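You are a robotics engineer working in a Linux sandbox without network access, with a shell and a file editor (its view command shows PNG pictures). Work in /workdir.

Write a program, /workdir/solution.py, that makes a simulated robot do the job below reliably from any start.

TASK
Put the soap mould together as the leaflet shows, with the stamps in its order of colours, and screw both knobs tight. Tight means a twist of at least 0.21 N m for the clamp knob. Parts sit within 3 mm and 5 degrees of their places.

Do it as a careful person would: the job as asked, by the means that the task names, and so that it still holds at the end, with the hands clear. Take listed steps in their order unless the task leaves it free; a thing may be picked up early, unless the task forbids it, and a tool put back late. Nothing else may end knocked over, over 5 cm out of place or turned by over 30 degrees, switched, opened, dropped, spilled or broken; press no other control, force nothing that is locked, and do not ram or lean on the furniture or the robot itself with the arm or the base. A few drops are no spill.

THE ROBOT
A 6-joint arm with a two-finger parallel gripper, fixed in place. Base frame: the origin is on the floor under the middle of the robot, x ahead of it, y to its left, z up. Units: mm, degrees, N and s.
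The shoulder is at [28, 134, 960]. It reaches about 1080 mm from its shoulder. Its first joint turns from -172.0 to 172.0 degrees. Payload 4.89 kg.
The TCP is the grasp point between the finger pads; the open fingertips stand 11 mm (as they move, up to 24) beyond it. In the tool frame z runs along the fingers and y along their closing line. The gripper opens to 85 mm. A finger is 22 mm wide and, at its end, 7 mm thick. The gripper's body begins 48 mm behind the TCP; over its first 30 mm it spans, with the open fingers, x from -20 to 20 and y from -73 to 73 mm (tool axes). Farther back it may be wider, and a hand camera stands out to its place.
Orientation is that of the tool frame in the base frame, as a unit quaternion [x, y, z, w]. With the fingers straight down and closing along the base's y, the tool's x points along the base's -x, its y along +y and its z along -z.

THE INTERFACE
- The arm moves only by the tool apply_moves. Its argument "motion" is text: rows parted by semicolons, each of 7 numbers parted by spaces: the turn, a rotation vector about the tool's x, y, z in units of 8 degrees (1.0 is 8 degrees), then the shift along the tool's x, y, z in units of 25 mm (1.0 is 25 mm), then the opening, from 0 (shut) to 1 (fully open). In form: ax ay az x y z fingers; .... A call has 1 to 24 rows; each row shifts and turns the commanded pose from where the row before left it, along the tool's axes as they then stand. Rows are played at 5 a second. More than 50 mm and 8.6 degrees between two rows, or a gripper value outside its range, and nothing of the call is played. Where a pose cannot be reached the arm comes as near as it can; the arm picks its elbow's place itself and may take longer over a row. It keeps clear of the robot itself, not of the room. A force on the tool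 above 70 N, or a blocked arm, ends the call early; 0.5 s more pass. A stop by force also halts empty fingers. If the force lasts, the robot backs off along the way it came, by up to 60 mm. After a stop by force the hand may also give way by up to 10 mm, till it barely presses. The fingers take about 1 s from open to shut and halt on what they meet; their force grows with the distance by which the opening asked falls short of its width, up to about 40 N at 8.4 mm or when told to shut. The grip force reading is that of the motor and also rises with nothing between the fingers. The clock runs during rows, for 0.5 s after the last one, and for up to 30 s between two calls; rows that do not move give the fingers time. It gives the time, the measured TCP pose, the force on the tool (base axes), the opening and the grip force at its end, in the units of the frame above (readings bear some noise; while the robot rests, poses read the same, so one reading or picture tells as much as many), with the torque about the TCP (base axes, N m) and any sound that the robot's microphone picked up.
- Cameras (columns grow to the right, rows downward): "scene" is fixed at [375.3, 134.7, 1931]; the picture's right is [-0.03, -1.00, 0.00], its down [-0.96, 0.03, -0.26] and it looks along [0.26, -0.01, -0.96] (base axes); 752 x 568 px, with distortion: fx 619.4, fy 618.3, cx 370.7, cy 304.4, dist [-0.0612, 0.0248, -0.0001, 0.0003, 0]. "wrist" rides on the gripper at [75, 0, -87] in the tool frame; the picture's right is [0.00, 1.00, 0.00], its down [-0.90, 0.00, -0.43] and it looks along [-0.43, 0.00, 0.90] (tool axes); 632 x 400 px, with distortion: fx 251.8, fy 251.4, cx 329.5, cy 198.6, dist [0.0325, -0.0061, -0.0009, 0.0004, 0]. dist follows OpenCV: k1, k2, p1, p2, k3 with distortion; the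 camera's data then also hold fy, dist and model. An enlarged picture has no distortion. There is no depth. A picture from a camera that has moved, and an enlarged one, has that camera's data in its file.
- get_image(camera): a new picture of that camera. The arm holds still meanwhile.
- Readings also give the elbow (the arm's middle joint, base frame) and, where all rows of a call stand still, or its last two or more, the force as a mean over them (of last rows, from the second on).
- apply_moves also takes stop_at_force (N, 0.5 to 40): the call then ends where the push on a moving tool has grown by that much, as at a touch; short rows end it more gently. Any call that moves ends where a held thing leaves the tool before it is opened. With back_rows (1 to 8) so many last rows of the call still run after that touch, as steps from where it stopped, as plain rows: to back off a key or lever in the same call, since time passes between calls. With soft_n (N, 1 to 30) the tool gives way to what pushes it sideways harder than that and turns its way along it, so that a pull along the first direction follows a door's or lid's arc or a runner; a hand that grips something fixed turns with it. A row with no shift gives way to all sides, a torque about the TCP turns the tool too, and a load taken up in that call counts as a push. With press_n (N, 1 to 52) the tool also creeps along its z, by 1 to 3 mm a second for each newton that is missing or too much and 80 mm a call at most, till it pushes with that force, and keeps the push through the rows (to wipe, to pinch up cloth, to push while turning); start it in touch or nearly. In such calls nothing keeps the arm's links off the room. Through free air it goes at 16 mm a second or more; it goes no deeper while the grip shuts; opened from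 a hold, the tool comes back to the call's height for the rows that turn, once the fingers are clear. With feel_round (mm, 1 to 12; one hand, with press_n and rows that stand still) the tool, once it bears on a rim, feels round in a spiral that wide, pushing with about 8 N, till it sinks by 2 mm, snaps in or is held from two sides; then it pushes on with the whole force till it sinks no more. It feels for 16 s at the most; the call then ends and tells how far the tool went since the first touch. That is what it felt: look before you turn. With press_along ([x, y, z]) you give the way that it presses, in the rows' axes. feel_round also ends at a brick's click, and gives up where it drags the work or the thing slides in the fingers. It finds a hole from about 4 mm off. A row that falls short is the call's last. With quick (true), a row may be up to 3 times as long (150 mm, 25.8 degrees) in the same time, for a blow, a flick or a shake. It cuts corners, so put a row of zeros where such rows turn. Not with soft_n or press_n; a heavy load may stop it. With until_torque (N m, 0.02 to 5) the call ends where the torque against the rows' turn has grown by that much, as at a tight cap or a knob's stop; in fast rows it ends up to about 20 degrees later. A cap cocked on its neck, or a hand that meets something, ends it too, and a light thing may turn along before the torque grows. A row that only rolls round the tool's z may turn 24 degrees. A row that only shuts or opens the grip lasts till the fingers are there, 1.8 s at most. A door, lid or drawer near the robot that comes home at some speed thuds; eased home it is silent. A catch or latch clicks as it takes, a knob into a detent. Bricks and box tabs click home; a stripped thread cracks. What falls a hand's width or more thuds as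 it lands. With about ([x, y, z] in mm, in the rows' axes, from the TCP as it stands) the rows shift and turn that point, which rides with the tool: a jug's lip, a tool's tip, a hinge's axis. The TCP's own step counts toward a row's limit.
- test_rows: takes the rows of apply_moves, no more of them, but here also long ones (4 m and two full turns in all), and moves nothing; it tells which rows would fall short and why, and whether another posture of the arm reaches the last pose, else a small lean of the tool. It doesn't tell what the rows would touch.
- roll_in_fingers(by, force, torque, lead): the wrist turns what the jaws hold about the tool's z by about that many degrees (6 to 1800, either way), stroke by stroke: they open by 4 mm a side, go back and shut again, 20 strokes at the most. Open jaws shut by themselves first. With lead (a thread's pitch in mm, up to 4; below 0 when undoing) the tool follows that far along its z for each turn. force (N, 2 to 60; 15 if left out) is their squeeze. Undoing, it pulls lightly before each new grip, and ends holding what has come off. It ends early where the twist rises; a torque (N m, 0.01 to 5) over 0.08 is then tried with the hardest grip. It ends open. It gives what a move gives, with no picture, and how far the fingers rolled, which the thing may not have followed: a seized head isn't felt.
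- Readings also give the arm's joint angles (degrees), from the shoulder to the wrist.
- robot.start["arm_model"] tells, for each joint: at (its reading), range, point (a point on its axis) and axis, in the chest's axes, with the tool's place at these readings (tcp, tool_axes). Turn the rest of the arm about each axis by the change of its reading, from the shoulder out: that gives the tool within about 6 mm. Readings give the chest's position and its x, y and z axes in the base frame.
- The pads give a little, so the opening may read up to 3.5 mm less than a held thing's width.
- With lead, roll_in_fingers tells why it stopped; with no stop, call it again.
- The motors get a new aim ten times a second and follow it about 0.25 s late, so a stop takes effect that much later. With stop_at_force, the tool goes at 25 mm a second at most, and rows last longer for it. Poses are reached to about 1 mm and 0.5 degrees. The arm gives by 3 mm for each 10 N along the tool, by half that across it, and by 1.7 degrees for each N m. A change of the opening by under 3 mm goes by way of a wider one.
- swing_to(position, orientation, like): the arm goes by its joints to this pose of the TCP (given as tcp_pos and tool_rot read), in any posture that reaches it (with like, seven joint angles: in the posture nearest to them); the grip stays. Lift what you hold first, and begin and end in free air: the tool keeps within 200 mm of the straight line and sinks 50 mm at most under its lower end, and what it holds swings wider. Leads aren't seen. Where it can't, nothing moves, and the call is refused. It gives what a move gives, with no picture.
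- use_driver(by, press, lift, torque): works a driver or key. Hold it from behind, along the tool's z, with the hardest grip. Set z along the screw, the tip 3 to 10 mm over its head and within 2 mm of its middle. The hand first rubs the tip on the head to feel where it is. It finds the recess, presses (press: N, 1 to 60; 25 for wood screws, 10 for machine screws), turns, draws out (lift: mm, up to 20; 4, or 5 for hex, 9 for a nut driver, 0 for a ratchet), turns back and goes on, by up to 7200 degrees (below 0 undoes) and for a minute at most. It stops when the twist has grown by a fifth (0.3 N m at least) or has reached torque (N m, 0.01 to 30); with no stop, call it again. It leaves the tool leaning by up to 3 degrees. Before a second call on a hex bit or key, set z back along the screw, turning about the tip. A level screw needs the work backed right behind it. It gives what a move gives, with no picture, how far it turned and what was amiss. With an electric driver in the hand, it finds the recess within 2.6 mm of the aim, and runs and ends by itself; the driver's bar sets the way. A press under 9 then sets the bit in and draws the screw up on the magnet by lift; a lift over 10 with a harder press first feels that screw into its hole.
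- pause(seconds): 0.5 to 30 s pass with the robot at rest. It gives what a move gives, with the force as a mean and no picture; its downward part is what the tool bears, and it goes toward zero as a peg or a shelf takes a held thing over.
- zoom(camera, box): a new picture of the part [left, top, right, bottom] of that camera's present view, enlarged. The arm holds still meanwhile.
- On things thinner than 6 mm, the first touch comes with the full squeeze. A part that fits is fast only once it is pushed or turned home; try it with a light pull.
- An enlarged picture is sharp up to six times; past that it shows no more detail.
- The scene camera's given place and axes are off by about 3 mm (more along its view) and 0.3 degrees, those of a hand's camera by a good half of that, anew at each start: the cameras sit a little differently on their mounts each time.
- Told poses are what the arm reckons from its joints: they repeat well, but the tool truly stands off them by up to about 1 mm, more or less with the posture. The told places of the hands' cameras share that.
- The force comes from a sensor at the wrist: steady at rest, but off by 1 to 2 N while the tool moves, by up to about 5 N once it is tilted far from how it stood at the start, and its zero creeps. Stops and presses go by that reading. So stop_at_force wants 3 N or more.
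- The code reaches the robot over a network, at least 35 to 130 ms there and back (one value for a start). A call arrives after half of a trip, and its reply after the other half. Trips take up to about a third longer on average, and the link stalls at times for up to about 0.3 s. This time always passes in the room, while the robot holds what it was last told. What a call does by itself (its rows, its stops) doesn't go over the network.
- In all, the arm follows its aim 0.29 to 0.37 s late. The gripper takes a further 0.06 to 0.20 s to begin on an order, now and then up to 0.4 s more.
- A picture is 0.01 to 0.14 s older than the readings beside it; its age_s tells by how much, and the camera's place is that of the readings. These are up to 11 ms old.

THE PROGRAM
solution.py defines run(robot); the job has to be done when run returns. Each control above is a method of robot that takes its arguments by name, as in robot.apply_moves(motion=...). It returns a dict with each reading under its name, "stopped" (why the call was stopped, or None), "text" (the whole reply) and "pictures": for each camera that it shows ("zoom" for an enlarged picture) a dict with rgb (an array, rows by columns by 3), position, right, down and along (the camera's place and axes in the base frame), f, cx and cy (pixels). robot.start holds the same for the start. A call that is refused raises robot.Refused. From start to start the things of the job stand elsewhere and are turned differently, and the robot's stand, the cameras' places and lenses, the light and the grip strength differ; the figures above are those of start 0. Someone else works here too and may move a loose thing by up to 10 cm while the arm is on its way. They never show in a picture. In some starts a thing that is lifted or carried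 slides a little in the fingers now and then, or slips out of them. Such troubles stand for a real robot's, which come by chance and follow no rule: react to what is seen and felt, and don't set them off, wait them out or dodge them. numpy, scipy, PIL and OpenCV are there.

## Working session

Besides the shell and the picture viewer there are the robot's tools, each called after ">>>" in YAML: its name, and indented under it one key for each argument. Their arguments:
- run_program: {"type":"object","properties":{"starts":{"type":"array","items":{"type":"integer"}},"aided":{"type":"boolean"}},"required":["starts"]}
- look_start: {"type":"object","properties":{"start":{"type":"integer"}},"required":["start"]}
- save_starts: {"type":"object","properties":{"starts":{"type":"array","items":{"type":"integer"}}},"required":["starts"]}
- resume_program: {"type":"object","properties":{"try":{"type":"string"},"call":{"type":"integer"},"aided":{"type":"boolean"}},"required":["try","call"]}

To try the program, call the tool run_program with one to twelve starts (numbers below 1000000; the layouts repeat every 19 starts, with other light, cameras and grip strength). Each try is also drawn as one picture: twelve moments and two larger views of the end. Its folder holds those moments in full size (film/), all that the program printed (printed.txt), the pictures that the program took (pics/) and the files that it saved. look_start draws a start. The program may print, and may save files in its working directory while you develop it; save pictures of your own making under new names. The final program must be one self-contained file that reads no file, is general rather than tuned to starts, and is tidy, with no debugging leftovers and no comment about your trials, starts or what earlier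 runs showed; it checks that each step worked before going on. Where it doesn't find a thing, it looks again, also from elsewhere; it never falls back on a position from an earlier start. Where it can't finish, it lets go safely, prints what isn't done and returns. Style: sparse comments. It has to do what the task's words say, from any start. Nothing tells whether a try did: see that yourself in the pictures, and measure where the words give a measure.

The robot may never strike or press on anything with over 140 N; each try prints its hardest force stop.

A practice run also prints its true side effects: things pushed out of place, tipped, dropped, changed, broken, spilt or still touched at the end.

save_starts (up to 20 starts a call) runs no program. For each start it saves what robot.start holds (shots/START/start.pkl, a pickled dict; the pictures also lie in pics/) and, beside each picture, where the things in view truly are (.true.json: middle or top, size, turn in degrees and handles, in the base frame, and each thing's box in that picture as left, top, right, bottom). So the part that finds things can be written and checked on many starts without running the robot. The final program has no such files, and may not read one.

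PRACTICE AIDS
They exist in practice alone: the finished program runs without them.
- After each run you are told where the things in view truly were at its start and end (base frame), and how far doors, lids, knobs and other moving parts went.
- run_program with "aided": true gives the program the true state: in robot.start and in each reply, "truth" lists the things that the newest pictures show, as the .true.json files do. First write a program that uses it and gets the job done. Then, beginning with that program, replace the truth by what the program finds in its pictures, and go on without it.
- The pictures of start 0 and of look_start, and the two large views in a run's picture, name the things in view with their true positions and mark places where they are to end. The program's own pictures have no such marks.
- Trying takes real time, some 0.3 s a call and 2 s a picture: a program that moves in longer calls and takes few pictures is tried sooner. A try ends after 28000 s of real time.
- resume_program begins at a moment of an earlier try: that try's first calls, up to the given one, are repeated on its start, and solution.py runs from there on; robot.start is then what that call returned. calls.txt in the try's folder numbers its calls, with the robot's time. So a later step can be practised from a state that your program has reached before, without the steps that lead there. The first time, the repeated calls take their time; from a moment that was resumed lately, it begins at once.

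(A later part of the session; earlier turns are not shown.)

```bash
cd /workdir; cat src/f_find.py
```

```text
# ---------------------------------------------------------------- finding things

class Mosaic:
    """The pictures from one place, laid out on a level plane; rows run along its x, columns along its y."""

    def __init__(self, views, frame, xs, ys, grain=1.0):
        self.plane = frame @ shift(xs[0], ys[0]) @ np.diag([grain, grain, 1, 1])
        size = int((ys[1] - ys[0]) / grain), int((xs[1] - xs[0]) / grain)
        total, weight = np.zeros(size[::-1] + (3,), np.float32), np.zeros(size[::-1], np.float32)
        for view in views:
            plane = inv(view.T) @ self.plane
            lens = np.array([[view.f, 0, view.centre[0]], [0, view.f, view.centre[1]], [0, 0, 1]])
            warp = functools.partial(cv2.warpPerspective, M=lens @ plane[:3, [1, 0, 3]], dsize=size,
                                     flags=cv2.INTER_LINEAR | cv2.WARP_INVERSE_MAP)
            ahead = np.add.outer(plane[2, 0] * np.arange(size[1]), plane[2, 1] * np.arange(size[0])) + plane[2, 3] > 0
            share = warp(cv2.distanceTransform(view.free(), cv2.DIST_L1, 3)) * ahead
            blur = max(0.1, 0.4 * grain * view.f / abs(carry(inv(frame), view.T[:3, 3])[2]))
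            total += warp(cv2.GaussianBlur(view.rgb, (0, 0), blur)) * share[..., None]
            weight += share
        self.valid = weight > 1
        self.rgb = np.rint(total / np.maximum(weight, 1e-3)[..., None]).astype(np.uint8)

    def place(self, pixel):
        return carry(self.plane, (*pixel, 0))

    def edge_field(self):
        """Each pixel's edge as a vector at twice its normal's angle, at most 1 long."""
        logs = np.log(self.rgb + np.float32(25))
        down, across = (cv2.Scharr(logs, cv2.CV_32F, dx, 1 - dx, scale=1 / 32) for dx in (0, 1))
        field = np.dstack([(down ** 2 - across ** 2).sum(2), 2 * (down * across).sum(2)])
        inside = cv2.erode(self.valid.astype(np.uint8), np.ones((3, 3)))
        return field * (inside / (np.linalg.norm(field, axis=2) + 0.06 ** 2))[..., None]


def hsv(rgb):
    """Hue in degrees, saturation and value."""
    rgb = np.asarray(rgb, np.float32)
    return np.moveaxis(cv2.cvtColor(rgb.reshape(-1, 1, 3) + 1, cv2.COLOR_RGB2HSV).reshape(rgb.shape), -1, 0)


def patches(mask, least):
    """The pixels of each connected patch."""
    labels, _ = ndimage.label(cv2.morphologyEx(mask.astype(np.uint8), cv2.MORPH_OPEN, np.ones((3, 3))))
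    found = [np.argwhere(labels[box] == n + 1) + (box[0].start, box[1].start)
             for n, box in enumerate(ndimage.find_objects(labels))]
    return [pixels for pixels in found if len(pixels) >= least]


def find_base(views):
    """The base's pose, by its red mark."""
    mosaic = Mosaic(views, shift(z=BENCH_HEIGHT - TABLE), (250, 1100), (-450, 900))
    hue, saturation, _ = hsv(mosaic.rgb)
    for pixels in patches(mosaic.valid & (np.abs((hue + 182) % 360 - 180) < 16) & (saturation > 0.35), 500):
        middle = pixels.mean(0)
        spread, axes = np.linalg.eigh(np.cov(pixels.T))
        width, length = np.sqrt(12 * spread)
        if width < 16 and 100 < length < 135:
            place = mosaic.place(middle)
            T = shift(*place) @ turn(Z, bearing(axes[:, 0] * np.sign(axes[:, 0] @ place[:2]))) @ shift(x=93)
            T, backing = fit(BASE, T, views, slack=(6, 6, 6, 0.3, 0.3, 2), search=8, reaches=(5, 3, 2, 1))
            if backing > 0.5:
                return T
    return None


def find_leaflet(view, frame):
    """The leaflet's pose, by its pale margin against the table."""
    logs = np.log(view.rgb + np.float32(10))
    pale = cv2.GaussianBlur(logs[..., 2] - logs[..., 0], (0, 0), 1.5)
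    rim, outward = [], []
    for x in np.linspace(-200, 200, 16):
        rim, outward = rim + [(x, -148.5, 0)], outward + [-Y]
    for y, side in itertools.product(np.linspace(-140, 20, 10), (-1, 1)):
        rim, outward = rim + [(210 * side, y, 0)], outward + [side * X]
    places = np.array([(x, y, 0) for x in range(100, 300, 4) for y in range(-140, 140, 4)], float)
    best = -np.inf, None
    for yaw in np.arange(-24, 24, 1.5):
        lead = 0
        for step in (-10, 8):
            points = carry(leaflet_pose(0, 0, yaw), np.add(rim, step * np.array(outward))) + places[:, None]
            pixels = view.project(carry(frame, points)).astype(np.float32)
            lead = lead - np.sign(step) * cv2.remap(pale, pixels[..., 0], pixels[..., 1], cv2.INTER_LINEAR,
                                                    borderMode=cv2.BORDER_REPLICATE).mean(1)
        if lead.max() > best[0]:
            best = lead.max(), frame @ leaflet_pose(*places[lead.argmax(), :2], yaw)
    T, backing = fit(LEAFLET, best[1], [view], slack=(6, 6, 6, 1, 2, 2), reaches=(7, 4, 2.5, 1.5))
    return T if backing > 0.5 else None


def read_plan(view, leaflet):
    """The paper's colour, and the stamps' colours peg by peg, from the panel that shows the mould from above."""
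    xs, ys = np.arange(10, 195, 0.5), np.arange(-62, -140, -0.5)
    panel = view.colours(carry(leaflet, np.stack(np.broadcast_arrays(xs, ys[:, None], 0), -1)))
    white = np.percentile(panel, 80, axis=(0, 1))
    hue, saturation, value = hsv(panel / white * 200)
    found = patches(ndimage.binary_fill_holes((saturation > 0.3) & (value > 25)), 8000)
    if len(found) != 1:
        return None
    low, high = np.percentile(found[0], [0.5, 99.5], axis=0)
    red = found[0][(np.abs((hue + 182) % 360 - 180) < 12)[tuple(found[0].T)] & (saturation > 0.55)[tuple(found[0].T)]]
    if len(red) < 100:
        return None
    way = np.sign(np.median(red[:, 0]) - (low + high)[0] / 2)
    hues = []
    for peg in PEGS:
        row, column = np.rint((low + high) / 2 - way * (high - low) * peg / BASE.size[:2]).astype(int)
        hues.append(hsv(np.mean(panel[row - 5:row + 6, column - 5:column + 6] / white * 200, axis=(0, 1)))[0])
    order = [min(HUES, key=lambda colour: abs((h - HUES[colour] + 180) % 360 - 180)) for h in hues]
    return (white, order) if all(order.count(colour) == KIT[STAMPS[colour]] for colour in HUES) else None


def looks_like(material, rgb):
    hue, saturation, value = hsv(rgb)
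    (h0, h1), (s0, s1), (v0, v1) = MATERIALS[material]
    return ((hue - h0) % 360 <= h1 - h0) & (s0 <= saturation) & (saturation <= s1) & (v0 <= value) & (value <= v1)


class Layer:
    """The table as the pictures from several places show it at one height: what lies at that height agrees."""
    GRAIN = 1.5

    def __init__(self, stations, frame, xs, ys, white):
        self.frame = frame
        self.mosaics = [Mosaic(views, frame, xs, ys, self.GRAIN) for views in stations]
        self.count = np.maximum(sum(mosaic.valid.astype(np.float32) for mosaic in self.mosaics), 1)
        self.edges = sum(mosaic.edge_field() for mosaic in self.mosaics) / self.count[..., None]
        self.white = white

    def share(self, material):
        return sum(looks_like(material, m.rgb * (200 / self.white)) * m.valid / self.count for m in self.mosaics)

    def lines(self):
        """The middles and directions of the straight edges."""
        ends = [cv2.createLineSegmentDetector().detect(m.rgb[..., 0].copy())[0] for m in self.mosaics]
        ends = np.vstack([np.zeros((0, 4))] + [e.reshape(-1, 4) for e in ends if e is not None])[:, ::-1]
        lines = []
        for a, b in sorted(ends.reshape(-1, 2, 2), key=lambda ab: -np.linalg.norm(ab[0] - ab[1])):
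            if np.linalg.norm(b - a) * self.GRAIN > 35 and not any(
                    np.linalg.norm((a + b) / 2 - middle) < 40 and np.abs(np.array([a - middle, b - middle]) @ across).max() < 1.2
                    for middle, _, across in lines):
                along = unit(b - a)
                lines.append(((a + b) / 2, along, np.array([-along[1], along[0]])))
        return lines

    def discs(self, shape):
        """Scores and places of round patches of the shape's colour."""
        radius = np.hypot(*np.mgrid[-20:21, -20:21]) * self.GRAIN / (shape.size[0] / 2)
        core, rim = (radius > 0.4) & (radius < 0.9), (radius > 1.3) & (radius < 1.7)
        score = cv2.filter2D(self.share(shape.material), -1, core / core.sum() - rim / rim.sum())
        peaks = np.argwhere((score > 0.25) & (score == ndimage.maximum_filter(score, 21)))
        return [(score[tuple(peak)], shift(*self.mosaics[0].place(peak))) for peak in peaks]

    def rectangles(self, material, length, width):
        """Scores and poses of level rectangles of this size and colour."""
        long, short = round(length / self.GRAIN), round(width / self.GRAIN)
        maps = np.dstack([self.edges, self.share(material)]).astype(np.float32)
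        size = np.array([long + 50, short + 6])
        found = []
        for middle, along, across in self.lines:
            origin = middle - size[0] * along - size[1] * across
            strip = cv2.warpAffine(maps, np.c_[across, along, origin][::-1], 2 * size[::-1],
                                   flags=cv2.INTER_LINEAR | cv2.WARP_INVERSE_MAP)
            crosswise = strip[..., :2] @ (along[0] ** 2 - along[1] ** 2, 2 * along[0] * along[1])
            flanks = np.maximum(cv2.blur(-crosswise, (1, long)), 0)
            heads = np.maximum(cv2.blur(crosswise, (short, 2)), 0) + 0.1
            colour = cv2.blur(strip[..., 2], (max(short - 2, 1), long))
            score = np.minimum(colour / 0.6, 1) * np.cbrt(
                np.roll(flanks, short // 2, 1) * np.roll(flanks, short // 2 - short, 1)
                * np.sqrt(np.roll(heads, long // 2, 0) * np.roll(heads, long // 2 - long, 0)))
            score = score[long // 2:-long // 2, short // 2:-short // 2]
            peak = np.unravel_index(score.argmax(), score.shape)
            if score[peak] > 0.25:
                place = self.mosaics[0].place(origin + (peak[0] + long // 2) * along + (peak[1] + short // 2) * across)
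                found.append((score[peak], pose((self.frame @ turn(Z, bearing(along)))[:3, :3], place)))
        return found


def upward(T):
    """Which of a part's axes is nearest to upright."""
    return int(np.abs(T[2, :3]).argmax())


def colour_match(shape, T, views, solids, white):
    """The share of the part's upper face that has its colour."""
    up = upward(T)
    grid = np.array(list(itertools.product((-0.8, -0.45, 0.45, 0.8), repeat=3))) * shape.size / 2
    if shape.disc:
        grid[:, :2] *= 0.8 if up == 2 else 0.5
    grid[:, up] = np.sign(T[2, up]) * shape.size[up] / 2
    points = carry(T, grid)
    near = [solid for solid in solids if solid.distance(T[:3, 3]) < shape.size.max() / 2 + 120]
    seen = [points[view.shows(points, near, -0.5)] for view in views]
    colours = [view.colours(some) for view, some in zip(views, seen) if len(some)]
    return looks_like(shape.material, np.vstack(colours) * (200 / white)).mean() if colours else 0.5


def rest_poses(shape, T, solids):
    """The ways that a part could lie at about T, level or leaning on what is under it."""
    obstacles, up = Obstacles(solids), upward(T)
    level = pose((swing(T[:3, up] * np.sign(T[2, up]), Z) @ T)[:3, :3], T[:3, 3])
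    foot = shape.solid.skin(max(2.5, shape.size.max() / 60)) @ level[:3, :3].T
    foot = foot[foot[:, 2] < foot[:, 2].min() + 0.01] * (1, 1, 0)
    found = []
    for nudge in (0 * X, 5 * X, -5 * X, 5 * Y, -5 * Y):
        heights = obstacles.ground(T[:3, 3] + nudge + foot + (shape.size[up] / 2 + 8) * Z)
        plane = optimize.linprog([0, 0, 1], -foot - Z, -heights, bounds=(None, None)).x
        if plane is not None:
            normal = unit(np.r_[-plane[:2], 1])
            rest = pose((swing(Z, normal) @ level)[:3, :3], (*T[:2, 3], plane[2] + shape.size[up] / 2 / normal[2]))
            if abs(rest[2, 3] - T[2, 3]) < 11 and all(np.any(np.array(apart(rest, old)) > (2, 2.5)) for old in found):
                found.append(rest)
    return found


class Sighting:
    """Some views of one part."""

    def __init__(self, shape, views, solids, white):
        self.shape, self.views, self.solids, self.white = shape, views, solids, white

    def fit(self, T, slack, reaches=(1.8, 1.2, 0.7, 0.5), search=0.0):
        """The pose near T that fits best, and how sure it is by edges and colour."""
        T, backing = fit(self.shape, T, self.views, self.solids, slack, search, reaches)
        return T, backing * min(1, 0.3 + colour_match(self.shape, T, self.views, self.solids, self.white) / 0.8)

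    def best(self, fits):
        return max(fits, key=lambda found: found[1] + 0.06 * self.shape.disc * found[0][2, 2])

    def cross_edges(self, T):
        return tally(traces_of(self.shape, T, self.views, self.solids, lengthwise=False), T)

    def slots_shown(self, T):
        """How well the edges across a board bear this pose out: they alone tell where its slots are."""
        found, total = self.cross_edges(T)
        return found - total / 2

    def held(self, hold):
        """How a part that sat like this sits in the fingers now, and how sure that is.

        It may have sunk, shifted and pivoted between the pads; of two poses that look alike, the nearer is believed.
        """
        shape, tool, across = self.shape, self.views[0].tool, np.abs(hold[1, :3]) > 0.7
        down = tool[:3, :3] @ unit(tool[2, :3] * (-1, 0, -1))
        level, pads = np.cross(down, tool[:3, 1]), carry(tool, 16 * Z)
        loose = 6 if shape.disc else 1

        def refit(guess, give, spin, reaches=(1.5, 1, 0.6, 0.5)):
            slack = np.r_[np.where(across, 0.5, give), np.where(across, spin, 0.5)]
            return fit(shape, guess, self.views, self.solids, slack, 0, reaches)

        def merit(guess):
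            way, turned = carry(guess @ inv(T), pads) - pads, apart(guess, T)[1] / loose
            sunk = np.interp(way @ down, (-3, 0, 1, 6), (2, 0.2, 0, 1))
            doubt = min(0.3 * (way @ level) ** 2, 4.8 / loose) + sunk + min(0.3 * turned, 1)
            return tally(traces, guess, strict=True)[0] - doubt

        T, _ = refit(tool @ hold, 0.1, 0.1, (2.5, 1.5, 0.8, 0.5))
        traces = traces_of(shape, T, self.views, self.solids)
        pivots = [about(pads, turn(tool[:3, 1], pitch * min(loose, 2.5))) for pitch in np.arange(-13.5, 14, 1.5)]
        asides = [shift(*aside * level) for aside in np.arange(-9, 9.1, 1.5) if abs(aside) > 2]
        guesses = []
        for steps, count in ((pivots, 10), (asides, 3)):
            poses = [shift(*drop * down) @ step @ T for drop in np.arange(-3, 16, 1.5) for step in steps]
            guesses += sorted(poses, key=merit)[-count:]
        unmoved = refit(T, 0.5, 0.3 * loose)
        slid = max((refit(guess, 1.5, 1.5 * loose, (2.5, 1.5, 0.8, 0.5)) for guess in guesses),
                   key=lambda found: merit(found[0]))
        clear = merit(slid[0]) > merit(unmoved[0]) + 0.6 and shape.stray(slid[0], T) > 2.2
        T, sureness = slid if clear else unmoved
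        return inv(tool) @ T, sureness

    def recognise(self, T, search):
        """Like fit, for a part that lies loose and may be tilted or either way up."""
        shape = self.shape
        slack = (4, 4, 3, 6, 6, 10) if shape.disc else (4, 4, 3, 3, 3, 3)
        T, _ = self.best(self.fit(guess, slack, reaches, radius) for guess in [T] + rest_poses(shape, T, self.solids)
                         for radius, reaches in ((0, (1.8, 1.2, 0.7)), (search, (3, 2, 1.2, 0.7))))
        spins = [turn(Z, yaw) for yaw in ((0, 15, 30) if shape is KNOB else (0,))]
        fits = [self.fit(T @ flip @ spin, (2, 2, 2, 2, 2, 8)) for flip in (np.eye(4), turn(X, 180)) for spin in spins]
        T, sureness = self.best(fits) if shape.disc else max(fits, key=lambda found: found[1] + self.slots_shown(found[0]) / 50)
        resting = [self.fit(guess, (1, 1, 0.5, 0.5, 0.5, 2)) for guess in rest_poses(shape, T, self.solids)]
        T, sureness = max([(T, sureness - 0.03)] + resting, key=lambda found: found[1])
        return T, sureness - self.doubt(T)

    def doubt(self, T):
        """It speaks against a pose if it hangs in the air, or if only a board's long edges bear it out."""
        afloat = Obstacles(self.solids).room(carry(T, self.shape.solid.skin(6)))
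        found, total = self.cross_edges(T)
        share = 1 if self.shape.disc else (found + 2) / (total + 2)
        return np.interp(afloat, (3, 25), (0, 0.25)) + np.interp(share, (0.5, 0.75), (0.12, 0))


def take_stock(stations, bench, xs, ys, white, heights):
    """Adds to the bench's list the missing parts that lie on this stretch of the table, at one of these heights."""
    views = sum(stations, [])
    layer = functools.lru_cache(6)(lambda z: Layer(stations, bench.frame @ shift(z=z), xs, ys, white))

    def hints(shape):
        if shape.disc:
            return [hint for z in {15 * round((z + 6) / 15) for z in heights} for hint in layer(z).discs(shape)]
        return [(score, T @ shift(z=-shape.size[up] / 2) @ turn(X, 90 * (2 - up)))
                for up in (2, 1) for z in {5 * round((z + shape.size[up]) / 5) for z in heights}
                for score, T in layer(z).rectangles(shape.material, shape.size[0], shape.size[3 - up])]

    def taken(shape, T):
        core = carry(T, np.outer(np.linspace(-0.3, 0.3, 9), X) * shape.size)
        inside = [part.solid.distance(core) < shape.size.min() / 2 for part in bench.parts]
        inside += [bench.leaflet.distance(core) < 6, BASE.solid.distance(bench.local(core)) < 0]
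        return (np.any(inside, axis=0).mean() > 0.5 or abs(bench.local(T[:3, 3])[1]) > TABLE_Y[1] - 10
                or sum(part.shape is shape and apart(part.T, T)[0] < 12 for part in bench.gone) > 1)

    for shape in sorted(KIT, key=lambda shape: -shape.size[0]):
        tried, found = [], []
        sighting = Sighting(shape, views, bench.solids(), white)
        for score, T in sorted(hints(shape) if bench.missing(shape) else [], key=lambda hint: -hint[0]):
            if len(tried) < 2 + 2 * bench.missing(shape) and all(apart(T, old)[0] > 12 for old in tried) and not taken(shape, T):
                tried.append(T)
                T, sureness = sighting.recognise(T, 4)
                found.append((score + sureness, T))
        for merit, T in sorted(found, key=lambda pair: -pair[0]):
            if merit > 1.05 and bench.missing(shape) and not taken(shape, T):
                bench.parts.append(Part(shape, T))
```

```bash
cd /workdir; cat src/g_plan.py
```

```text
# ---------------------------------------------------------------- grips and moves

APPROACH, ELBOW_ROOM = 32.0, 50.0
DEPTHS = {SIDE: 18, END: 16, LONG: 16, SHORT: 16, KNOB: 15}
SCOOP_DEPTH, SCOOP_PLAY, OVERHANG = 14.0, 18.0, 14.0
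OVERHANG_SPOTS = (480, 450, 520, 560, 380, 300, 220, 140, -480)
ASIDE = {END: 27, LONG: 28, SHORT: 16}  # off the middle, to keep clear of the studs and the crossings


class Grip:
    """hold is the part's pose in the tool's frame; play is how much wider than the part the fingers open.

    A fitting grip may put the part in its place. For a shallow one the fingertips feel their way down to the mat.
    A scooping one reaches under a flat board by its bite and raises it to the slope given as scoop.
    """

    def __init__(self, hold, width, play, cost=0.0, fitting=True, shallow=False, scoop=0, bite=0.0):
        self.hold, self.width, self.play, self.cost = hold, width, play, cost
        self.fitting, self.shallow, self.scoop, self.bite = fitting, shallow, scoop, bite


def hold_of(shape, closing, entry, offset, depth, pitch=0):
    """The hold with the fingertips this deep on a part; closing and entry are along the part's axes."""
    width, thickness = np.abs([closing, entry]) @ shape.size
    lean = np.radians(pitch)
    tips = offset + 11 * np.cos(lean) * np.clip(pitch / 45, -1, 1), 0, depth - thickness / 2 - 11 * abs(np.sin(lean))
    axes = np.array([np.cross(closing, entry), closing, entry]).T
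    return inv(pose(axes, 0) @ shift(*tips) @ turn(Y, pitch) @ shift(z=-tip_length(width)))


@functools.lru_cache(None)
def grips_of(shape):
    aside = ASIDE.get(shape, 0)
    steepest = 0 if shape is KNOB else 30 if shape.disc else 15
    ways = [(Y, sign * Z, DEPTHS.get(shape, 9.5)) for sign in (-1, 1)]
    offsets = [0]
    if not shape.disc:
        ways += [(Z, sign * Y, 11 if shape.thin else min(shape.size[1] - 1.8, 16)) for sign in (-1, 1)]
        ways += [(-closing, entry, depth) for closing, entry, depth in ways]
        offsets = {0} | {sign * (aside + more) for sign in (-1, 1) for more in (0, 18, 36)}
    grips = []
    for (closing, entry, depth), offset, pitch, share in itertools.product(
            ways, offsets, (0, 14, -14, 28, -28, 37, -37, 45, -45, 53, -53), (1, 0.8) + (0.5,) * (shape is KNOB)):
        width, thickness = np.abs([closing, entry]) @ shape.size
        fitting = bool(entry[2] < 0 and abs(pitch) <= steepest and share > 0.5)
        hold = hold_of(shape, closing, entry, offset, share * (depth + 7 * (abs(pitch) > 20 and thickness > 30)), pitch)
        cost = abs(pitch) / 10 + 6 * (1 - share) + abs(abs(offset) - aside * fitting) / (4 if shape is SHORT else 12)
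        cost += (offset > 0) * (2 if shape is SHORT else 0.3)
        for play, dearer in ((14, 0), (7, 2.5)):
            if all((shape.solid.moved(hold).distance(points) - radii).min() > 2
                   for points, radii in hand_balls(round(width + play))[1:]):
                grips.append(Grip(hold, width, play, cost + dearer, fitting))
        if shape.thin and closing[2] and pitch == 0 and share == 1:
            hold = hold_of(shape, closing, entry, offset, thickness)
            grips.append(Grip(hold, width, 7, cost + 15, fitting=False, shallow=True))
    scoops = ((22, 11), (34, 10), (22, 4.5), (34, 4.5), (46, 4.5), (54, 4.5))
    for closing, offset, (slope, bite) in itertools.product((Y, -Y), range(-60, 61, 20), scoops):
        if shape in BOARDS and abs(offset) < shape.size[0] / 5:
            hold, cost = hold_of(shape, closing, -Z, offset, SCOOP_DEPTH), slope / 2 + abs(offset) / 12 + 8 - bite
            grips.append(Grip(hold, shape.size[1], 14, cost, fitting=False, scoop=slope, bite=bite))
    return sorted(grips, key=lambda grip: grip.cost)


def way_in(shape, T, grip):
    """The fingers' opening, and the tool's poses from where it arrives to where it shuts.

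    To scoop, the lower fingertip goes under the board's overhanging edge, raises that, and slides further in.
    """
    if not grip.scoop or upward(T) != 1:
        return grip.width + grip.play, [T @ inv(grip.hold)]
    face, opening = np.sign(T[2, 1]), grip.width + SCOOP_PLAY
    hinge, lip = (shape.size * (0, -face, end) / 2 for end in (-1, 1))
    rising = [T @ about(hinge, turn(X, -face * slope))
              for slope in np.linspace(0, grip.scoop - 90 + angle(T[:3, 2], Z), 8)]
    under, tool = (rising[-1] @ shift(y=face * more) @ inv(grip.hold) for more in (SCOOP_PLAY / 2, 1.5))
    bite = grip.bite / np.cos(np.radians(grip.scoop))
    tip_only = under @ shift(z=bite - tip_length(opening) + carry(grip.hold, lip)[2])
    arc = [shift(*carry(step, lip) - carry(rising[-1], lip)) @ tip_only for step in rising]
    return opening, [raised(arc[0], -4)] + arc + [under, under, tool]


def tipped(place, seat, x, y, z, roll, pitch):
    """A board's pose at its slot's mouth, shifted and tipped over its leading corner by shares of the full angles."""
    corner = place.shape.size * (0.5, 0.5, -0.5)
    tip = turn(Y, pitch * place.tipping[1]) @ turn(X, -roll * place.tipping[0])
    return seat @ shift(x, y, z + place.mouth) @ about(corner, tip)


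class Move:
    """Take the part as it lies at start with this grip, and leave it at end."""

    def __init__(self, cost, start, grip, end, final):
        self.cost, self.start, self.grip, self.end, self.final = cost, start, grip, end, final


class Planner:
    """Finds a way to take a part to its place, putting it down in between where one grip will not do."""

    def __init__(self, bench, part, place, shunned=None):
        self.bench, self.part, self.shape, self.place, self.shunned = bench, part, part.shape, place, shunned
        self.obstacles = Obstacles(bench.solids(part))
        self.seat = functools.lru_cache(None)(self.best_seat)
        self.skews = (0,)  # leans of the pads against a part that is too far off for a square grip

    def crowding(self, T, grip):
        """The cost of taking or leaving the part at T with this grip."""
        bench, (opening, way) = self.bench, way_in(self.shape, T, grip)
        first, last = way[0], way[-1]
        if first[2, 2] > (-0.5 if len(way) == 1 else 0):
            return np.inf
        if not all(map(bench.arm.reaches, (first, raised(last, 50), first @ shift(z=-50)))):
            return np.inf
        needed = -2 if grip.shallow else 1.2
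        if bench.room(first, self.obstacles, opening) < needed or bench.room(last, self.obstacles, grip.width) < needed:
            return np.inf
        least = min(bench.room(first @ shift(z=-back), self.obstacles, opening) for back in (8, 20, APPROACH))
        if least < 1.2:
            return np.inf
        return 0.6 * max(0, 8 - least) + (bench.arm.posture(first)[0] / 130) ** 2 + angle(first[:3, 2], -Z) / 40

    def best_start(self, T, grip):
        if self.shape.disc and self.shape is not KNOB and abs(T[2, 2]) < 0.99:
            T = T @ turn(Z, bearing(T[2, :2]))
        pads = carry(inv(grip.hold), 12 * Z)
        skews = self.skews if T is self.part.T else (0,)
        twins = [twin for twin in self.shape.twins if abs((T @ twin @ inv(grip.hold))[2, 1]) < 0.6 or grip.scoop]
        starts = [(abs(skew) / 3, T @ twin @ about(pads, turn(X, skew))) for twin in twins for skew in skews]
        found = [(cost + self.crowding(start, grip), start) for cost, start in starts
                 if sum(max(apart(start @ inv(grip.hold), tool)) < 10 for tool in self.part.missed) < 2]
        return min(found + [(np.inf, None)], key=lambda pair: pair[0])

    def best_seat(self, grip):
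        place, found = self.place, [(np.inf, None)]
        for twin in self.shape.twins:
            seat = self.bench.mould @ place.T @ twin
            cost = self.crowding(seat, Grip(grip.hold, grip.width, min(grip.play, 10)))
            above = [raised(seat, place.mouth + 40)] + ([tipped(place, seat, -2, -2, -2, 1, 1)] if place.tipping else [])
            if cost < np.inf and all(self.bench.room(T @ inv(grip.hold), self.obstacles, grip.width) > 1.5 for T in above):
                found.append((cost, seat))
        return min(found, key=lambda pair: pair[0])

    def direct(self, T):
        best = Move(np.inf, None, None, None, True)
        for grip in grips_of(self.shape):
            if grip.cost > best.cost - 0.5:
                break
            if grip.fitting:
                cost, start = self.best_start(T, grip)
                if grip.cost + cost < best.cost and grip.cost + cost + self.seat(grip)[0] < best.cost:
                    best = Move(grip.cost + cost + self.seat(grip)[0], start, grip, self.seat(grip)[1], True)
        return best

    def spots(self):
        """Free spots on the mat and the table, the roomiest and handiest first."""
        bench = self.bench
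        grid = np.array([(x, y, 0) for x in range(-200, 200, 30) for y in range(-580, 600, 30)], float)
        grid[:, 2] = [floor_at(point) for point in grid]
        points = carry(bench.frame, grid)
        room = np.min([solid.distance(points) for solid in self.obstacles.solids[2:]], axis=0)
        reach = np.linalg.norm((points - bench.arm.origin)[:, :2], axis=1)
        merit = np.minimum(room, 130) - 0.2 * np.abs(reach - 660) - 0.05 * np.linalg.norm(points - self.part.T[:3, 3], axis=1)
        spots = []
        for index in np.argsort(-merit):
            if room[index] > 30 and all(np.linalg.norm(points[index] - old) > 70 for old in spots):
                spots.append(points[index])
        return spots[:30]

    def others(self, rack=True):
        """All obstacles but the table and the mat, with or without the rack."""
        solids = self.obstacles.solids
        return Obstacles(solids[2:] if rack else solids[2:3] + solids[len(self.bench.fixed):])

    def rests(self, stances):
        """Poses with the part at rest in one of these stances. A thin board stands only in the rack."""
        for T in self.rack_rests(stances) if self.shape.thin else self.free_rests(stances):
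            if self.shunned is None or self.shape.solid.moved(T).distance(self.shunned).min() > ELBOW_ROOM:
                yield T

    def free_rests(self, stances):
        skin, others = self.shape.solid.skin(12), self.others()
        corners = Solid(np.eye(4), self.shape.size / 2 + 8).skin(400)
        for spot, yaw, stance in itertools.product(self.spots, range(0, 360, 45), stances):
            T = shift(*spot) @ turn(Z, yaw) @ shift(z=np.abs(stance[2, :3]) @ self.shape.size / 2) @ stance
            around = self.bench.local(carry(T, corners))
            if (len(set(map(floor_at, around))) == 1 and around[:, 0].min() > TABLE_X[0] + 12
                    and others.room(carry(T, skin)) > 15):
                yield T

    def rack_rests(self, stances):
        skin = self.shape.solid.skin(8)
        for stance, (y, slot), yaw in itertools.product(stances, RACK_SLOTS.items(), (0, 180)):
            up = upward(stance)
            for x in RACK_X if up == 0 else [np.mean(RACK_X)]:
                T = self.bench.frame @ shift(x, y, MAT + self.shape.size[up] / 2) @ turn(Z, yaw) @ stance
                if up != 1 and slot < 6 and self.others(rack=False).room(carry(T, skin)) > 8:
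                    yield T

    def overhanging(self, y):
        """The pose with a board flat on the table, one long edge standing out over the table's front."""
        _, thickness, width = self.shape.size
        middle = TABLE_X[0] + width / 2 - OVERHANG, y, TABLE + thickness / 2
        return self.bench.table @ shift(*middle) @ turn(Z, -90) @ turn(X, 90)

    def overhanging_rests(self):
        for y, twin in itertools.product(OVERHANG_SPOTS, (np.eye(4), turn(Z, 180))):
            if self.others().room(carry(self.overhanging(y), self.shape.solid.skin(12))) > 15:
                yield self.overhanging(y) @ twin

    def parking(self, grip):
        """Where to put down a part that is held in this way."""
        stances = [np.eye(4), turn(X, 90), turn(X, -90), turn(X, 180), turn(Y, 90), turn(Y, -90)]
        for rests, stance in itertools.product((self.rests, self.free_rests), stances):
            if (stance @ inv(grip.hold))[2, 2] < -0.5:
                for T in rests([stance]):
                    if self.crowding(T, grip) < np.inf:
                        return T
        raise Trouble("there is nowhere to put the %s down" % self.shape.name)

    def drag(self):
        """Where shut fingertips should bear on a lying part, and how far to draw it into the open; or None."""
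        shape, T, up = self.shape, self.part.T, upward(self.part.T)
        if shape.size[up] > shape.size.min():
            return None
        top = carry(T, np.sign(T[2, up]) * shape.size / 2 * np.eye(3)[up]) + tip_length(0) * Z
        skin = carry(raised(T, 3), shape.solid.skin(8))
        others = Obstacles([solid for solid in self.obstacles.solids if solid.top > skin[:, 2].min()])
        least, found = min(self.obstacles.room(skin), 2) - 1, []
        for direction, length in itertools.product(range(0, 360, 30), (10, 30, 60, 100)):
            steps = np.linspace(0 * X, length * turn(Z, direction)[:3, 0], length // 5 + 1)
            gain = others.room(skin + steps[-1]) - others.room(skin) - length / 20
            if (gain > 4 and self.bench.local(top + steps[-1])[0] > TABLE_X[0] + 40
                    and all(self.obstacles.room(skin + step) > least for step in steps)):
                found.append((gain, steps))
        for (_, steps), heading in itertools.product(sorted(found, key=lambda pair: -pair[0]), (180, 135, 225, 90, 270)):
            if all(self.bench.room(downward(top + step, heading), self.obstacles, 0) > 1.5 for step in steps):
                return downward(top, heading), steps[-1]
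        return None

    def staged(self, T, stages, choices=8):
        """The best first move of a way that leads through these stages, each a source of resting poses."""
        if not stages:
            return self.direct(T) if self.place else Move(0, None, None, None, True)
        start = functools.lru_cache(None)(lambda grip: self.best_start(T, grip))
        found, dead_ends = [], 0
        for rest in itertools.islice(stages[0](), 96):
            for grip in grips_of(self.shape):
                if (rest @ inv(grip.hold))[2, 2] < -0.5 and start(grip)[0] < np.inf and self.crowding(rest, grip) < np.inf:
                    cost = grip.cost + start(grip)[0] + self.crowding(rest, grip) + self.staged(rest, stages[1:], 1).cost
                    if cost < np.inf:
                        found.append(Move(cost, start(grip)[1], grip, rest, False))
                    dead_ends += cost == np.inf
                    break
            if len(found) >= choices or dead_ends >= 5 * choices:
                break
        return min(found + [Move(np.inf, None, None, None, False)], key=lambda move: move.cost)

    def next_move(self):
        """None if there is no way. Without a place, the move only takes the part out of the way."""
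        T, up = self.part.T, upward(self.part.T)
        upright, on_end, as_it_is = (functools.partial(self.rests, stances) for stances in (
            [np.eye(4)], [turn(Y, 90), turn(Y, -90)], [turn(X, 90 * np.sign(T[2, 1]) if up == 1 else 180)]))
        if max((T @ twin)[2, 2] for twin in self.shape.twins) > 0.6:
            ways = [[], [upright]]
        elif up == 0 or self.shape.disc and up == 1:
            ways = [[upright], [on_end, upright]]
        elif up == 1 and self.shape in BOARDS:
            ways = [[upright], [self.overhanging_rests, upright]] + [[on_end, upright]] * (self.shape is not SIDE)
        else:
            ways = [[on_end, upright], [as_it_is, on_end, upright]]
        ways = ways if self.place else [ways[-1][:1]]
        for self.skews, stages in [((0,), stages) for stages in ways] + [((-18, -10, 10, 18), ways[-1])]:
            move = self.staged(T, stages)
            if move.cost < np.inf:
                return move
        return None
```

```bash
cd /workdir; sed -n 1,330p src/h_job.py
```

```text
# ---------------------------------------------------------------- looking

STATIONS = ((-170, 0), (-170, 380), (40, 380), (40, 0), (40, -380), (-170, -380))
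BASE_VIEWS = (((-110, 0, 290), 180, 0), ((-40, 110, 250), 115, 0), ((-60, 0, 230), 180, 12),  # place, heading, pitch
              ((-40, -110, 250), 255, 0), ((-190, 0, 260), 180, -12))


class Scout:
    """Takes the camera round the bench and keeps the bench's list of parts true."""

    def __init__(self, arm, eye, bench):
        self.arm, self.eye, self.bench = arm, eye, bench
        self.white = self.order = None

    def aim_camera(self, place, heading, pitch):
        """Takes the camera to a place in the mould's frame, or as near to it as there is room."""
        bench = self.bench
        obstacles = Obstacles(bench.solids())
        place, home = carry(bench.frame, place), np.array([520, bench.frame[1, 3], place[2] + bench.frame[2, 3]])
        for share in np.linspace(0, 1, 31):
            T = downward((0, 0, 0), heading + bearing(bench.frame[:3, 0]), pitch - 45 * share * (pitch > 0))
            T = shift(*(place + share * (home - place) - carry(T, CAMERA[:3, 3]))) @ T
            if bench.room(T, obstacles, self.arm.opening) > 22:
                return bench.go(T)
        raise Trouble("there is no clear place to look from")

    def panoramas(self, spots, height):
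        stations = []
        for x, y in spots:
            self.aim_camera((x, y, height), 180, 10)
            stations.append(self.eye.panorama())
        return stations

    def find_mould(self):
        for place in ((580, 220, 1200), (680, 220, 1150), (500, 50, 1150), (500, 400, 1150)):
            self.bench.go(downward(place, 180, 5))
            T = find_base(self.eye.panorama())
            if T is not None:
                return self.bench.set_mould(T)
        raise Trouble("the base is not to be seen")

    def calibrate(self, views):
        """Views of the base from several sides give both its pose and the camera's seat on the hand."""
        slack = (5, 5, 3, 0.3, 0.3, 2)
        T, _ = fit(BASE, self.bench.mould, views[:2], (), slack, 5, (3, 2, 1))
        T, backing = fit(BASE, T, views, (), slack, 0, (4, 3, 2, 1.2, 0.7, 0.5, 0.5), self.eye)
        if backing < 0.6:
            raise Trouble("the base does not look as it should")
        self.bench.set_mould(T)

    def read_leaflet(self):
        frame = self.bench.frame
        for place in ((-90, 0, 400), (-130, -80, 380), (-130, 80, 380), (-40, 0, 430)):
            self.aim_camera(place, 180, -28)
            room = [(x, y, z) for x, z in ((120, TABLE), (370, 240)) for y in (-300, 300)]
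            T = find_leaflet(self.eye.shoot(carry(frame, room), 1)[0], frame)
            if T is not None:
                self.bench.set_leaflet(T)
                plan = read_plan(self.eye.shoot(carry(T, [(x, y, 0) for x in (0, 210) for y in (-50, -150)]), 1)[0], T)
                if plan:
                    self.white, self.order = plan
                    return
        raise Trouble("the leaflet cannot be read")

    def first_look(self):
        self.find_mould()
        views = []
        for place, heading, pitch in BASE_VIEWS:
            self.aim_camera(place, heading, pitch)
            views += self.eye.shoot(carry(self.bench.mould, BASE.edges[:, :3]), 2.2)
        self.calibrate(views)
        self.read_leaflet()
        stations = self.panoramas(STATIONS, 450)
        self.calibrate(views + sum(stations, []))
        take_stock(stations, self.bench, (-290, 330), (-665, 665), self.white, (MAT, TABLE))
        self.search()

    def check_mould(self):
        """The mat can be pushed along the table, and what stands on it goes with it."""
        bench, views = self.bench, []
        for place, heading, pitch in BASE_VIEWS[:2]:
            self.aim_camera(place, heading, pitch)
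            views += self.eye.shoot(carry(bench.mould, BASE.edges[:, :3]), 2.2)
        solids = [part.solid for part in bench.parts]
        fits = [fit(BASE, bench.mould, views, solids, (5, 5, 0.2, 0.05, 0.05, 2), search, (4, 3, 2, 1.2, 0.7, 0.5))
                for search in (0, 10, 30)]
        T, backing = max(fits, key=lambda found: found[1])
        if backing > 0.6 and BASE.stray(T, bench.mould) > 1.2:
            for part in bench.parts:
                if floor_at(bench.local(part.T[:3, 3])) > TABLE:
                    part.T = T @ inv(bench.mould) @ part.T
            bench.set_mould(T)

    def search(self, around=None):
        """Looks for missing parts, first round a point if one is given, then all over the table."""
        bench, heights = self.bench, (MAT, TABLE, 0, 12, WALL_TOP)
        if around is not None and any(map(bench.missing, KIT)):
            x, y, _ = bench.local(around)
            stations = self.panoramas(((x - 60, y - 100), (x - 150, y), (x - 60, y + 100)), 340)
            take_stock(stations, bench, (max(x - 260, -330), x + 260), (y - 270, y + 270), self.white, heights)
        if any(map(bench.missing, KIT)):
            stations = self.panoramas(np.add(STATIONS, np.random.uniform(-50, 50, 2)), 430)
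            take_stock(stations, bench, (-330, 400), (-665, 665), self.white, heights)

    def sighting(self, part, views=None):
        """The part in the given views, or from where the hand is."""
        if views is None:
            views = self.eye.shoot(part.solid.skin(25), 2)
        return Sighting(part.shape, views, self.bench.solids(part), self.white)

    def inspect(self, part):
        """Measures a part from close by. If it is no longer there, it is searched for."""
        bench, shape, views = self.bench, part.shape, []
        lower = 25 if upward(part.T) == 0 else 0
        for lean, around in ((30 + lower, 35), (14 + lower, -60)):
            bench.go(bench.vantage(part.T[:3, 3], 190 + shape.size[0] / 4, lean, around))
            views += self.sighting(part).views
        T, sureness = self.sighting(part, views).recognise(part.T, 4)
        if sureness < 0.66:
            bench.forget(part)
            raise Trouble("a %s is not where it was" % shape.name)
        part.T = T

    def measure_hold(self):
        """Sees how the held part sits in the fingers. False if that is not to be made out."""
        bench, part = self.bench, self.bench.held
        part.T = self.arm.T @ bench.hold
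        skin = part.solid.skin(25)
        sighting = self.sighting(part, self.eye.shoot(np.vstack([skin, skin - 6 * Z]), 2))
        if not sighting.views:
            return False
        hold, sureness = sighting.held(bench.hold)
        if sureness > 0.6:
            bench.hold = hold
        return sureness > 0.6


# ---------------------------------------------------------------- handling

# Steps of a board's leading corner at the slot's mouth: shares of the start's offsets along and across, more
# millimetres along and across, height, and shares of the roll and pitch.
TIP_IN = ((1, 1, 0, 0, 6, 1, 1), (1, 1, 0, 0, 1, 1, 1), (1, 1, 0, 0, -2, 1, 1), (1, 1, 0, 0, -2.5, 1, 1),
          (0, 1, 0, 0, -2.5, 1, 1), (0, 1, 1, 0, -2.5, 1, 1), (0, 1, 1, 0, -2.5, 1, 0.5), (0, 1, 1, 0, -2.5, 1, 0),
          (0, 1, 1, 0, -3, 1, 0), (0, 0, 1, 0, -3.5, 1, 0), (0, 0, 1, 1.2, -3.5, 1, 0), (0, 0, 1, 1.2, -3.5, 1, 0),
          (0, 0, 1, 1.2, -3.5, 0.66, 0), (0, 0, 1, 1.2, -3.5, 0.33, 0), (0, 0, 1, 1.2, -3.5, 0, 0),
          (0, 0, 1, 1, -4, -0.1, 0), (0, 0, 0, 0, -5, 0, 0), (0, 0, 0, 0, -7, 0, 0), (0, 0, 0, 0, -7, 0, 0))
DROP_HEIGHT, GROOVE_NUDGE, DRAG_PRESS = 11.0, 1.5, 6.0
THREAD_PITCH, THREAD_START, TIGHT = 1.25, 9.0, 0.35


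class Hand:
    """Picks parts up, puts them down and fits them."""

    def __init__(self, robot, arm, bench, scout):
        self.robot, self.arm, self.bench, self.scout = robot, arm, bench, scout
        self.grip = None

    def holding(self):
        return self.grip.width - min(4.5, 0.6 * self.grip.width) < self.arm.width < self.grip.width + 2.5

    def check_hold(self):
        if not self.holding():
            raise Trouble("the %s has left the fingers" % self.bench.held.shape.name)

    def reach_in(self, tool, shallow=False):
        """Takes the open fingers straight ahead to this pose, but not into anything."""
        arm = self.arm
        arm.settle(tool @ shift(z=4 - APPROACH), 0.5)
        before = arm.still()
        arm.move(tool @ shift(z=2.5 * shallow), stride=4 if shallow else 45, stop_at_force=8, rest=2)
        push = (before - arm.force) @ tool[:3, 2]
        if gap(arm.T, tool)[2] > 2.5:
            raise Trouble("the fingers met something on their way in")
        if push > 2:
            arm.aim = arm.T
            arm.move(arm.T @ shift(z=-0.2 * push - 0.6))

    def shut(self, part, grip, tool):
        arm = self.arm
        arm.set_fingers(grip.width - 14 if grip.shallow else 0)  # the tips come forward as the fingers shut
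        arm.still()
        self.grip = grip
        if not self.holding():
            raise Trouble("the fingers did not close on the %s" % part.shape.name)
        offset = gap(tool, arm.T)
        self.bench.held, self.bench.hold = part, shift(-offset[0], 0, -offset[2]) @ grip.hold

    def pick(self, part, move):
        arm, bench, grip = self.arm, self.bench, move.grip
        opening, way = way_in(part.shape, move.start, grip)
        if abs(arm.width - opening) > 1.5:
            arm.set_fingers(opening)
        bench.go(way[0] @ shift(z=-APPROACH))
        slack = np.r_[0.3 + 1.2 * (np.abs(part.T[2, :3]) < 0.7), 0.3, 0.3, 0.5]
        T, sureness = self.scout.sighting(part).fit(part.T, slack)
        if sureness < 0.6 or apart(T, part.T)[0] > 3:
            raise Trouble("a %s is not where it was" % part.shape.name)
        way, part.T = [T @ inv(part.T) @ tool for tool in way], T
        self.reach_in(way[0], grip.shallow)
        if len(way) > 1:
            arm.play(way[1:-1])
            arm.opening = grip.width + 2
            arm.move(way[-1], rest=1)
        self.shut(part, grip, way[-1])
        inside = (np.abs(bench.local(T[:3, 3])[:2]) < BASE.size[:2] / 2).all()
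        lift = np.clip(25 + bench.mould[2, 3] + WALL_TOP * inside - T[2, 3], 25, 50)
        if not arm.move(raised(arm.aim, 12), raised(arm.aim, lift), stride=12, rest=1):
            raise Trouble("the %s did not come up" % part.shape.name)
        self.check_hold()
        self.scout.measure_hold()

    def drag(self, part, tool, way):
        """Draws a part along with the shut fingertips pressed on it."""
        arm = self.arm
        arm.set_fingers(0)
        self.bench.go(raised(tool, APPROACH))
        arm.move(raised(tool, -3), stride=6, stop_at_force=4, rest=1)
        arm.move(shift(*way) @ arm.aim, stride=3, press_n=DRAG_PRESS)
        arm.aim, part.T = arm.T, shift(*way) @ part.T
        arm.move(raised(arm.T, APPROACH + 10), stride=14)

    def true_up(self, side, inward):
        """Grips a fitted side where it belongs, which sets it upright, and presses it to one wall of its groove."""
        bench, planner = self.bench, Planner(self.bench, side, None)
        grips = [Grip(grip.hold, grip.width, 22, grip.cost) for grip in grips_of(SIDE) if grip.hold[2, 2] < -0.999]
        grip = min(grips, key=lambda grip: grip.cost + planner.best_start(side.T, grip)[0])
        cost, start = planner.best_start(side.T, grip)
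        if cost < np.inf:
            tool = start @ inv(grip.hold)
            self.arm.set_fingers(grip.width + grip.play)
            bench.go(tool @ shift(z=-APPROACH))
            self.reach_in(tool)
            self.shut(side, grip, tool)
            self.arm.move(shift(*GROOVE_NUDGE * (1 if inward else -1) * start[:3, 1]) @ tool)
            self.push_home(tool)
            self.let_go()

    def present(self, T, height):
        """Takes the held part to some height over T. True if it is seen how it then sits in the fingers."""
        self.bench.go(raised(T, height) @ inv(self.bench.hold))
        self.check_hold()
        return self.scout.measure_hold()

    def skirt(self, seat):
        """Carries the held part round the front of the mould, rather than over its open cells."""
        bench = self.bench
        start, goal = (bench.local(T[:3, 3])[1] for T in (bench.held.T, seat))
        if start * goal < 0:
            for y in np.sign([start, goal]) * 200:
                corner = pose(seat[:3, :3], carry(bench.frame, (-140, y, STUD_TOP + 10))) @ inv(bench.hold)
                if bench.route(corner):
                    bench.go(corner, rest=0)

    def let_go(self):
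        arm, bench = self.arm, self.bench
        arm.aim = arm.T
        bench.held.T = arm.T @ bench.hold
        bench.held = None
        arm.set_fingers(self.grip.width + min(self.grip.play, 10))
        arm.move(arm.aim @ shift(z=-APPROACH - 10), stride=14, rest=1)

    def set_down(self, T):
        arm, bench = self.arm, self.bench
        if bench.held.shape.thin and upward(T) != 1:
            for _ in range(3):
                self.present(T, 25 + RACK_HEIGHT)
                tool = T @ inv(bench.hold)
                arm.settle(raised(tool, 12 + RACK_HEIGHT))
                self.push_home(tool, (1.8, 2.8))
                if arm.T[2, 3] - tool[2, 3] < RACK_HEIGHT - 3:
                    break
            arm.move(raised(arm.T, -10), stride=2.5, stop_at_force=12, rest=1)
        else:
            self.present(T, 25)
            tool = T @ inv(bench.hold)
            arm.settle(raised(tool, 12), 1)
            arm.move(raised(tool, -2), stride=2.5, stop_at_force=5, rest=2)
            self.check_hold()
        self.let_go()

    def push_home(self, tool, wiggles=()):
        """Lowers the held part, with wiggles of these radii where it catches. True if it gets down to this height."""
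        arm = self.arm
        for radius in (*wiggles, None):
            arm.move(pose(tool[:3, :3], (*arm.aim[:2, 3], tool[2, 3] - 2.5)), stride=4, stop_at_force=10, rest=2)
            self.check_hold()
            height = arm.T[2, 3] - tool[2, 3]
            if height < 1.8 or not radius:
                return height < 1.8
            middle = raised(tool, height - 2.5)
            circles = zip(np.linspace(0.8, radius, 18), np.arange(18) * np.pi / 3)
            arm.play([shift(r * np.cos(a), r * np.sin(a)) @ middle for r, a in circles] + [middle])

    def check_slide(self, hold, limit):
        """The held part should still sit as it did."""
        bench = self.bench
        seen, bench.hold = bench.hold, hold
        if bench.held.shape.stray(hold, seen) > limit:
            raise Trouble("the %s has slid in the fingers" % bench.held.shape.name)

    def tip_in(self, place, seat):
        """Feeds the held board into its slots corner first. False if it is left riding on their rims."""
        arm, hold = self.arm, self.bench.hold
        along, across = place.tipping[2:]
        arm.travel(tipped(place, seat, -along, -across, 12, 1, 1) @ inv(hold), rest=2)
        before = arm.force
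        arm.play([tipped(place, seat, x - a * along, y - b * across, z, roll, pitch) @ inv(hold)
                  for a, b, x, y, z, roll, pitch in TIP_IN])
        self.check_hold()
        if place.shape is SIDE:
            return arm.move(shift(*-GROOVE_NUDGE * seat[:3, 1]) @ arm.aim)
        self.scout.measure_hold()
        self.check_slide(hold, 3.5)
        return (arm.force - before)[2] < 10

    def drop_in(self, seat):
        """Lets a board fall the last bit, as pushing it from the fingers could lever a side; then presses on it."""
        arm, part = self.arm, self.bench.held
        self.let_go()
        opening, top = arm.opening, seat[2, 3] + part.shape.size[2] / 2 + tip_length(0)
        tool = pose((swing(arm.T[:3, 2], -Z) @ arm.T)[:3, :3], (*(seat @ inv(self.bench.hold))[:2, 3], top))
        arm.set_fingers(0)
        arm.move(raised(tool, DROP_HEIGHT + 2))
        arm.move(raised(tool, -2), stride=4, stop_at_force=8, rest=2)
        part.T = raised(seat, arm.T[2, 3] - top)
        arm.aim = arm.T
        arm.move(raised(tool, 26))
        arm.set_fingers(opening)

    def insert(self, place, seat):
```

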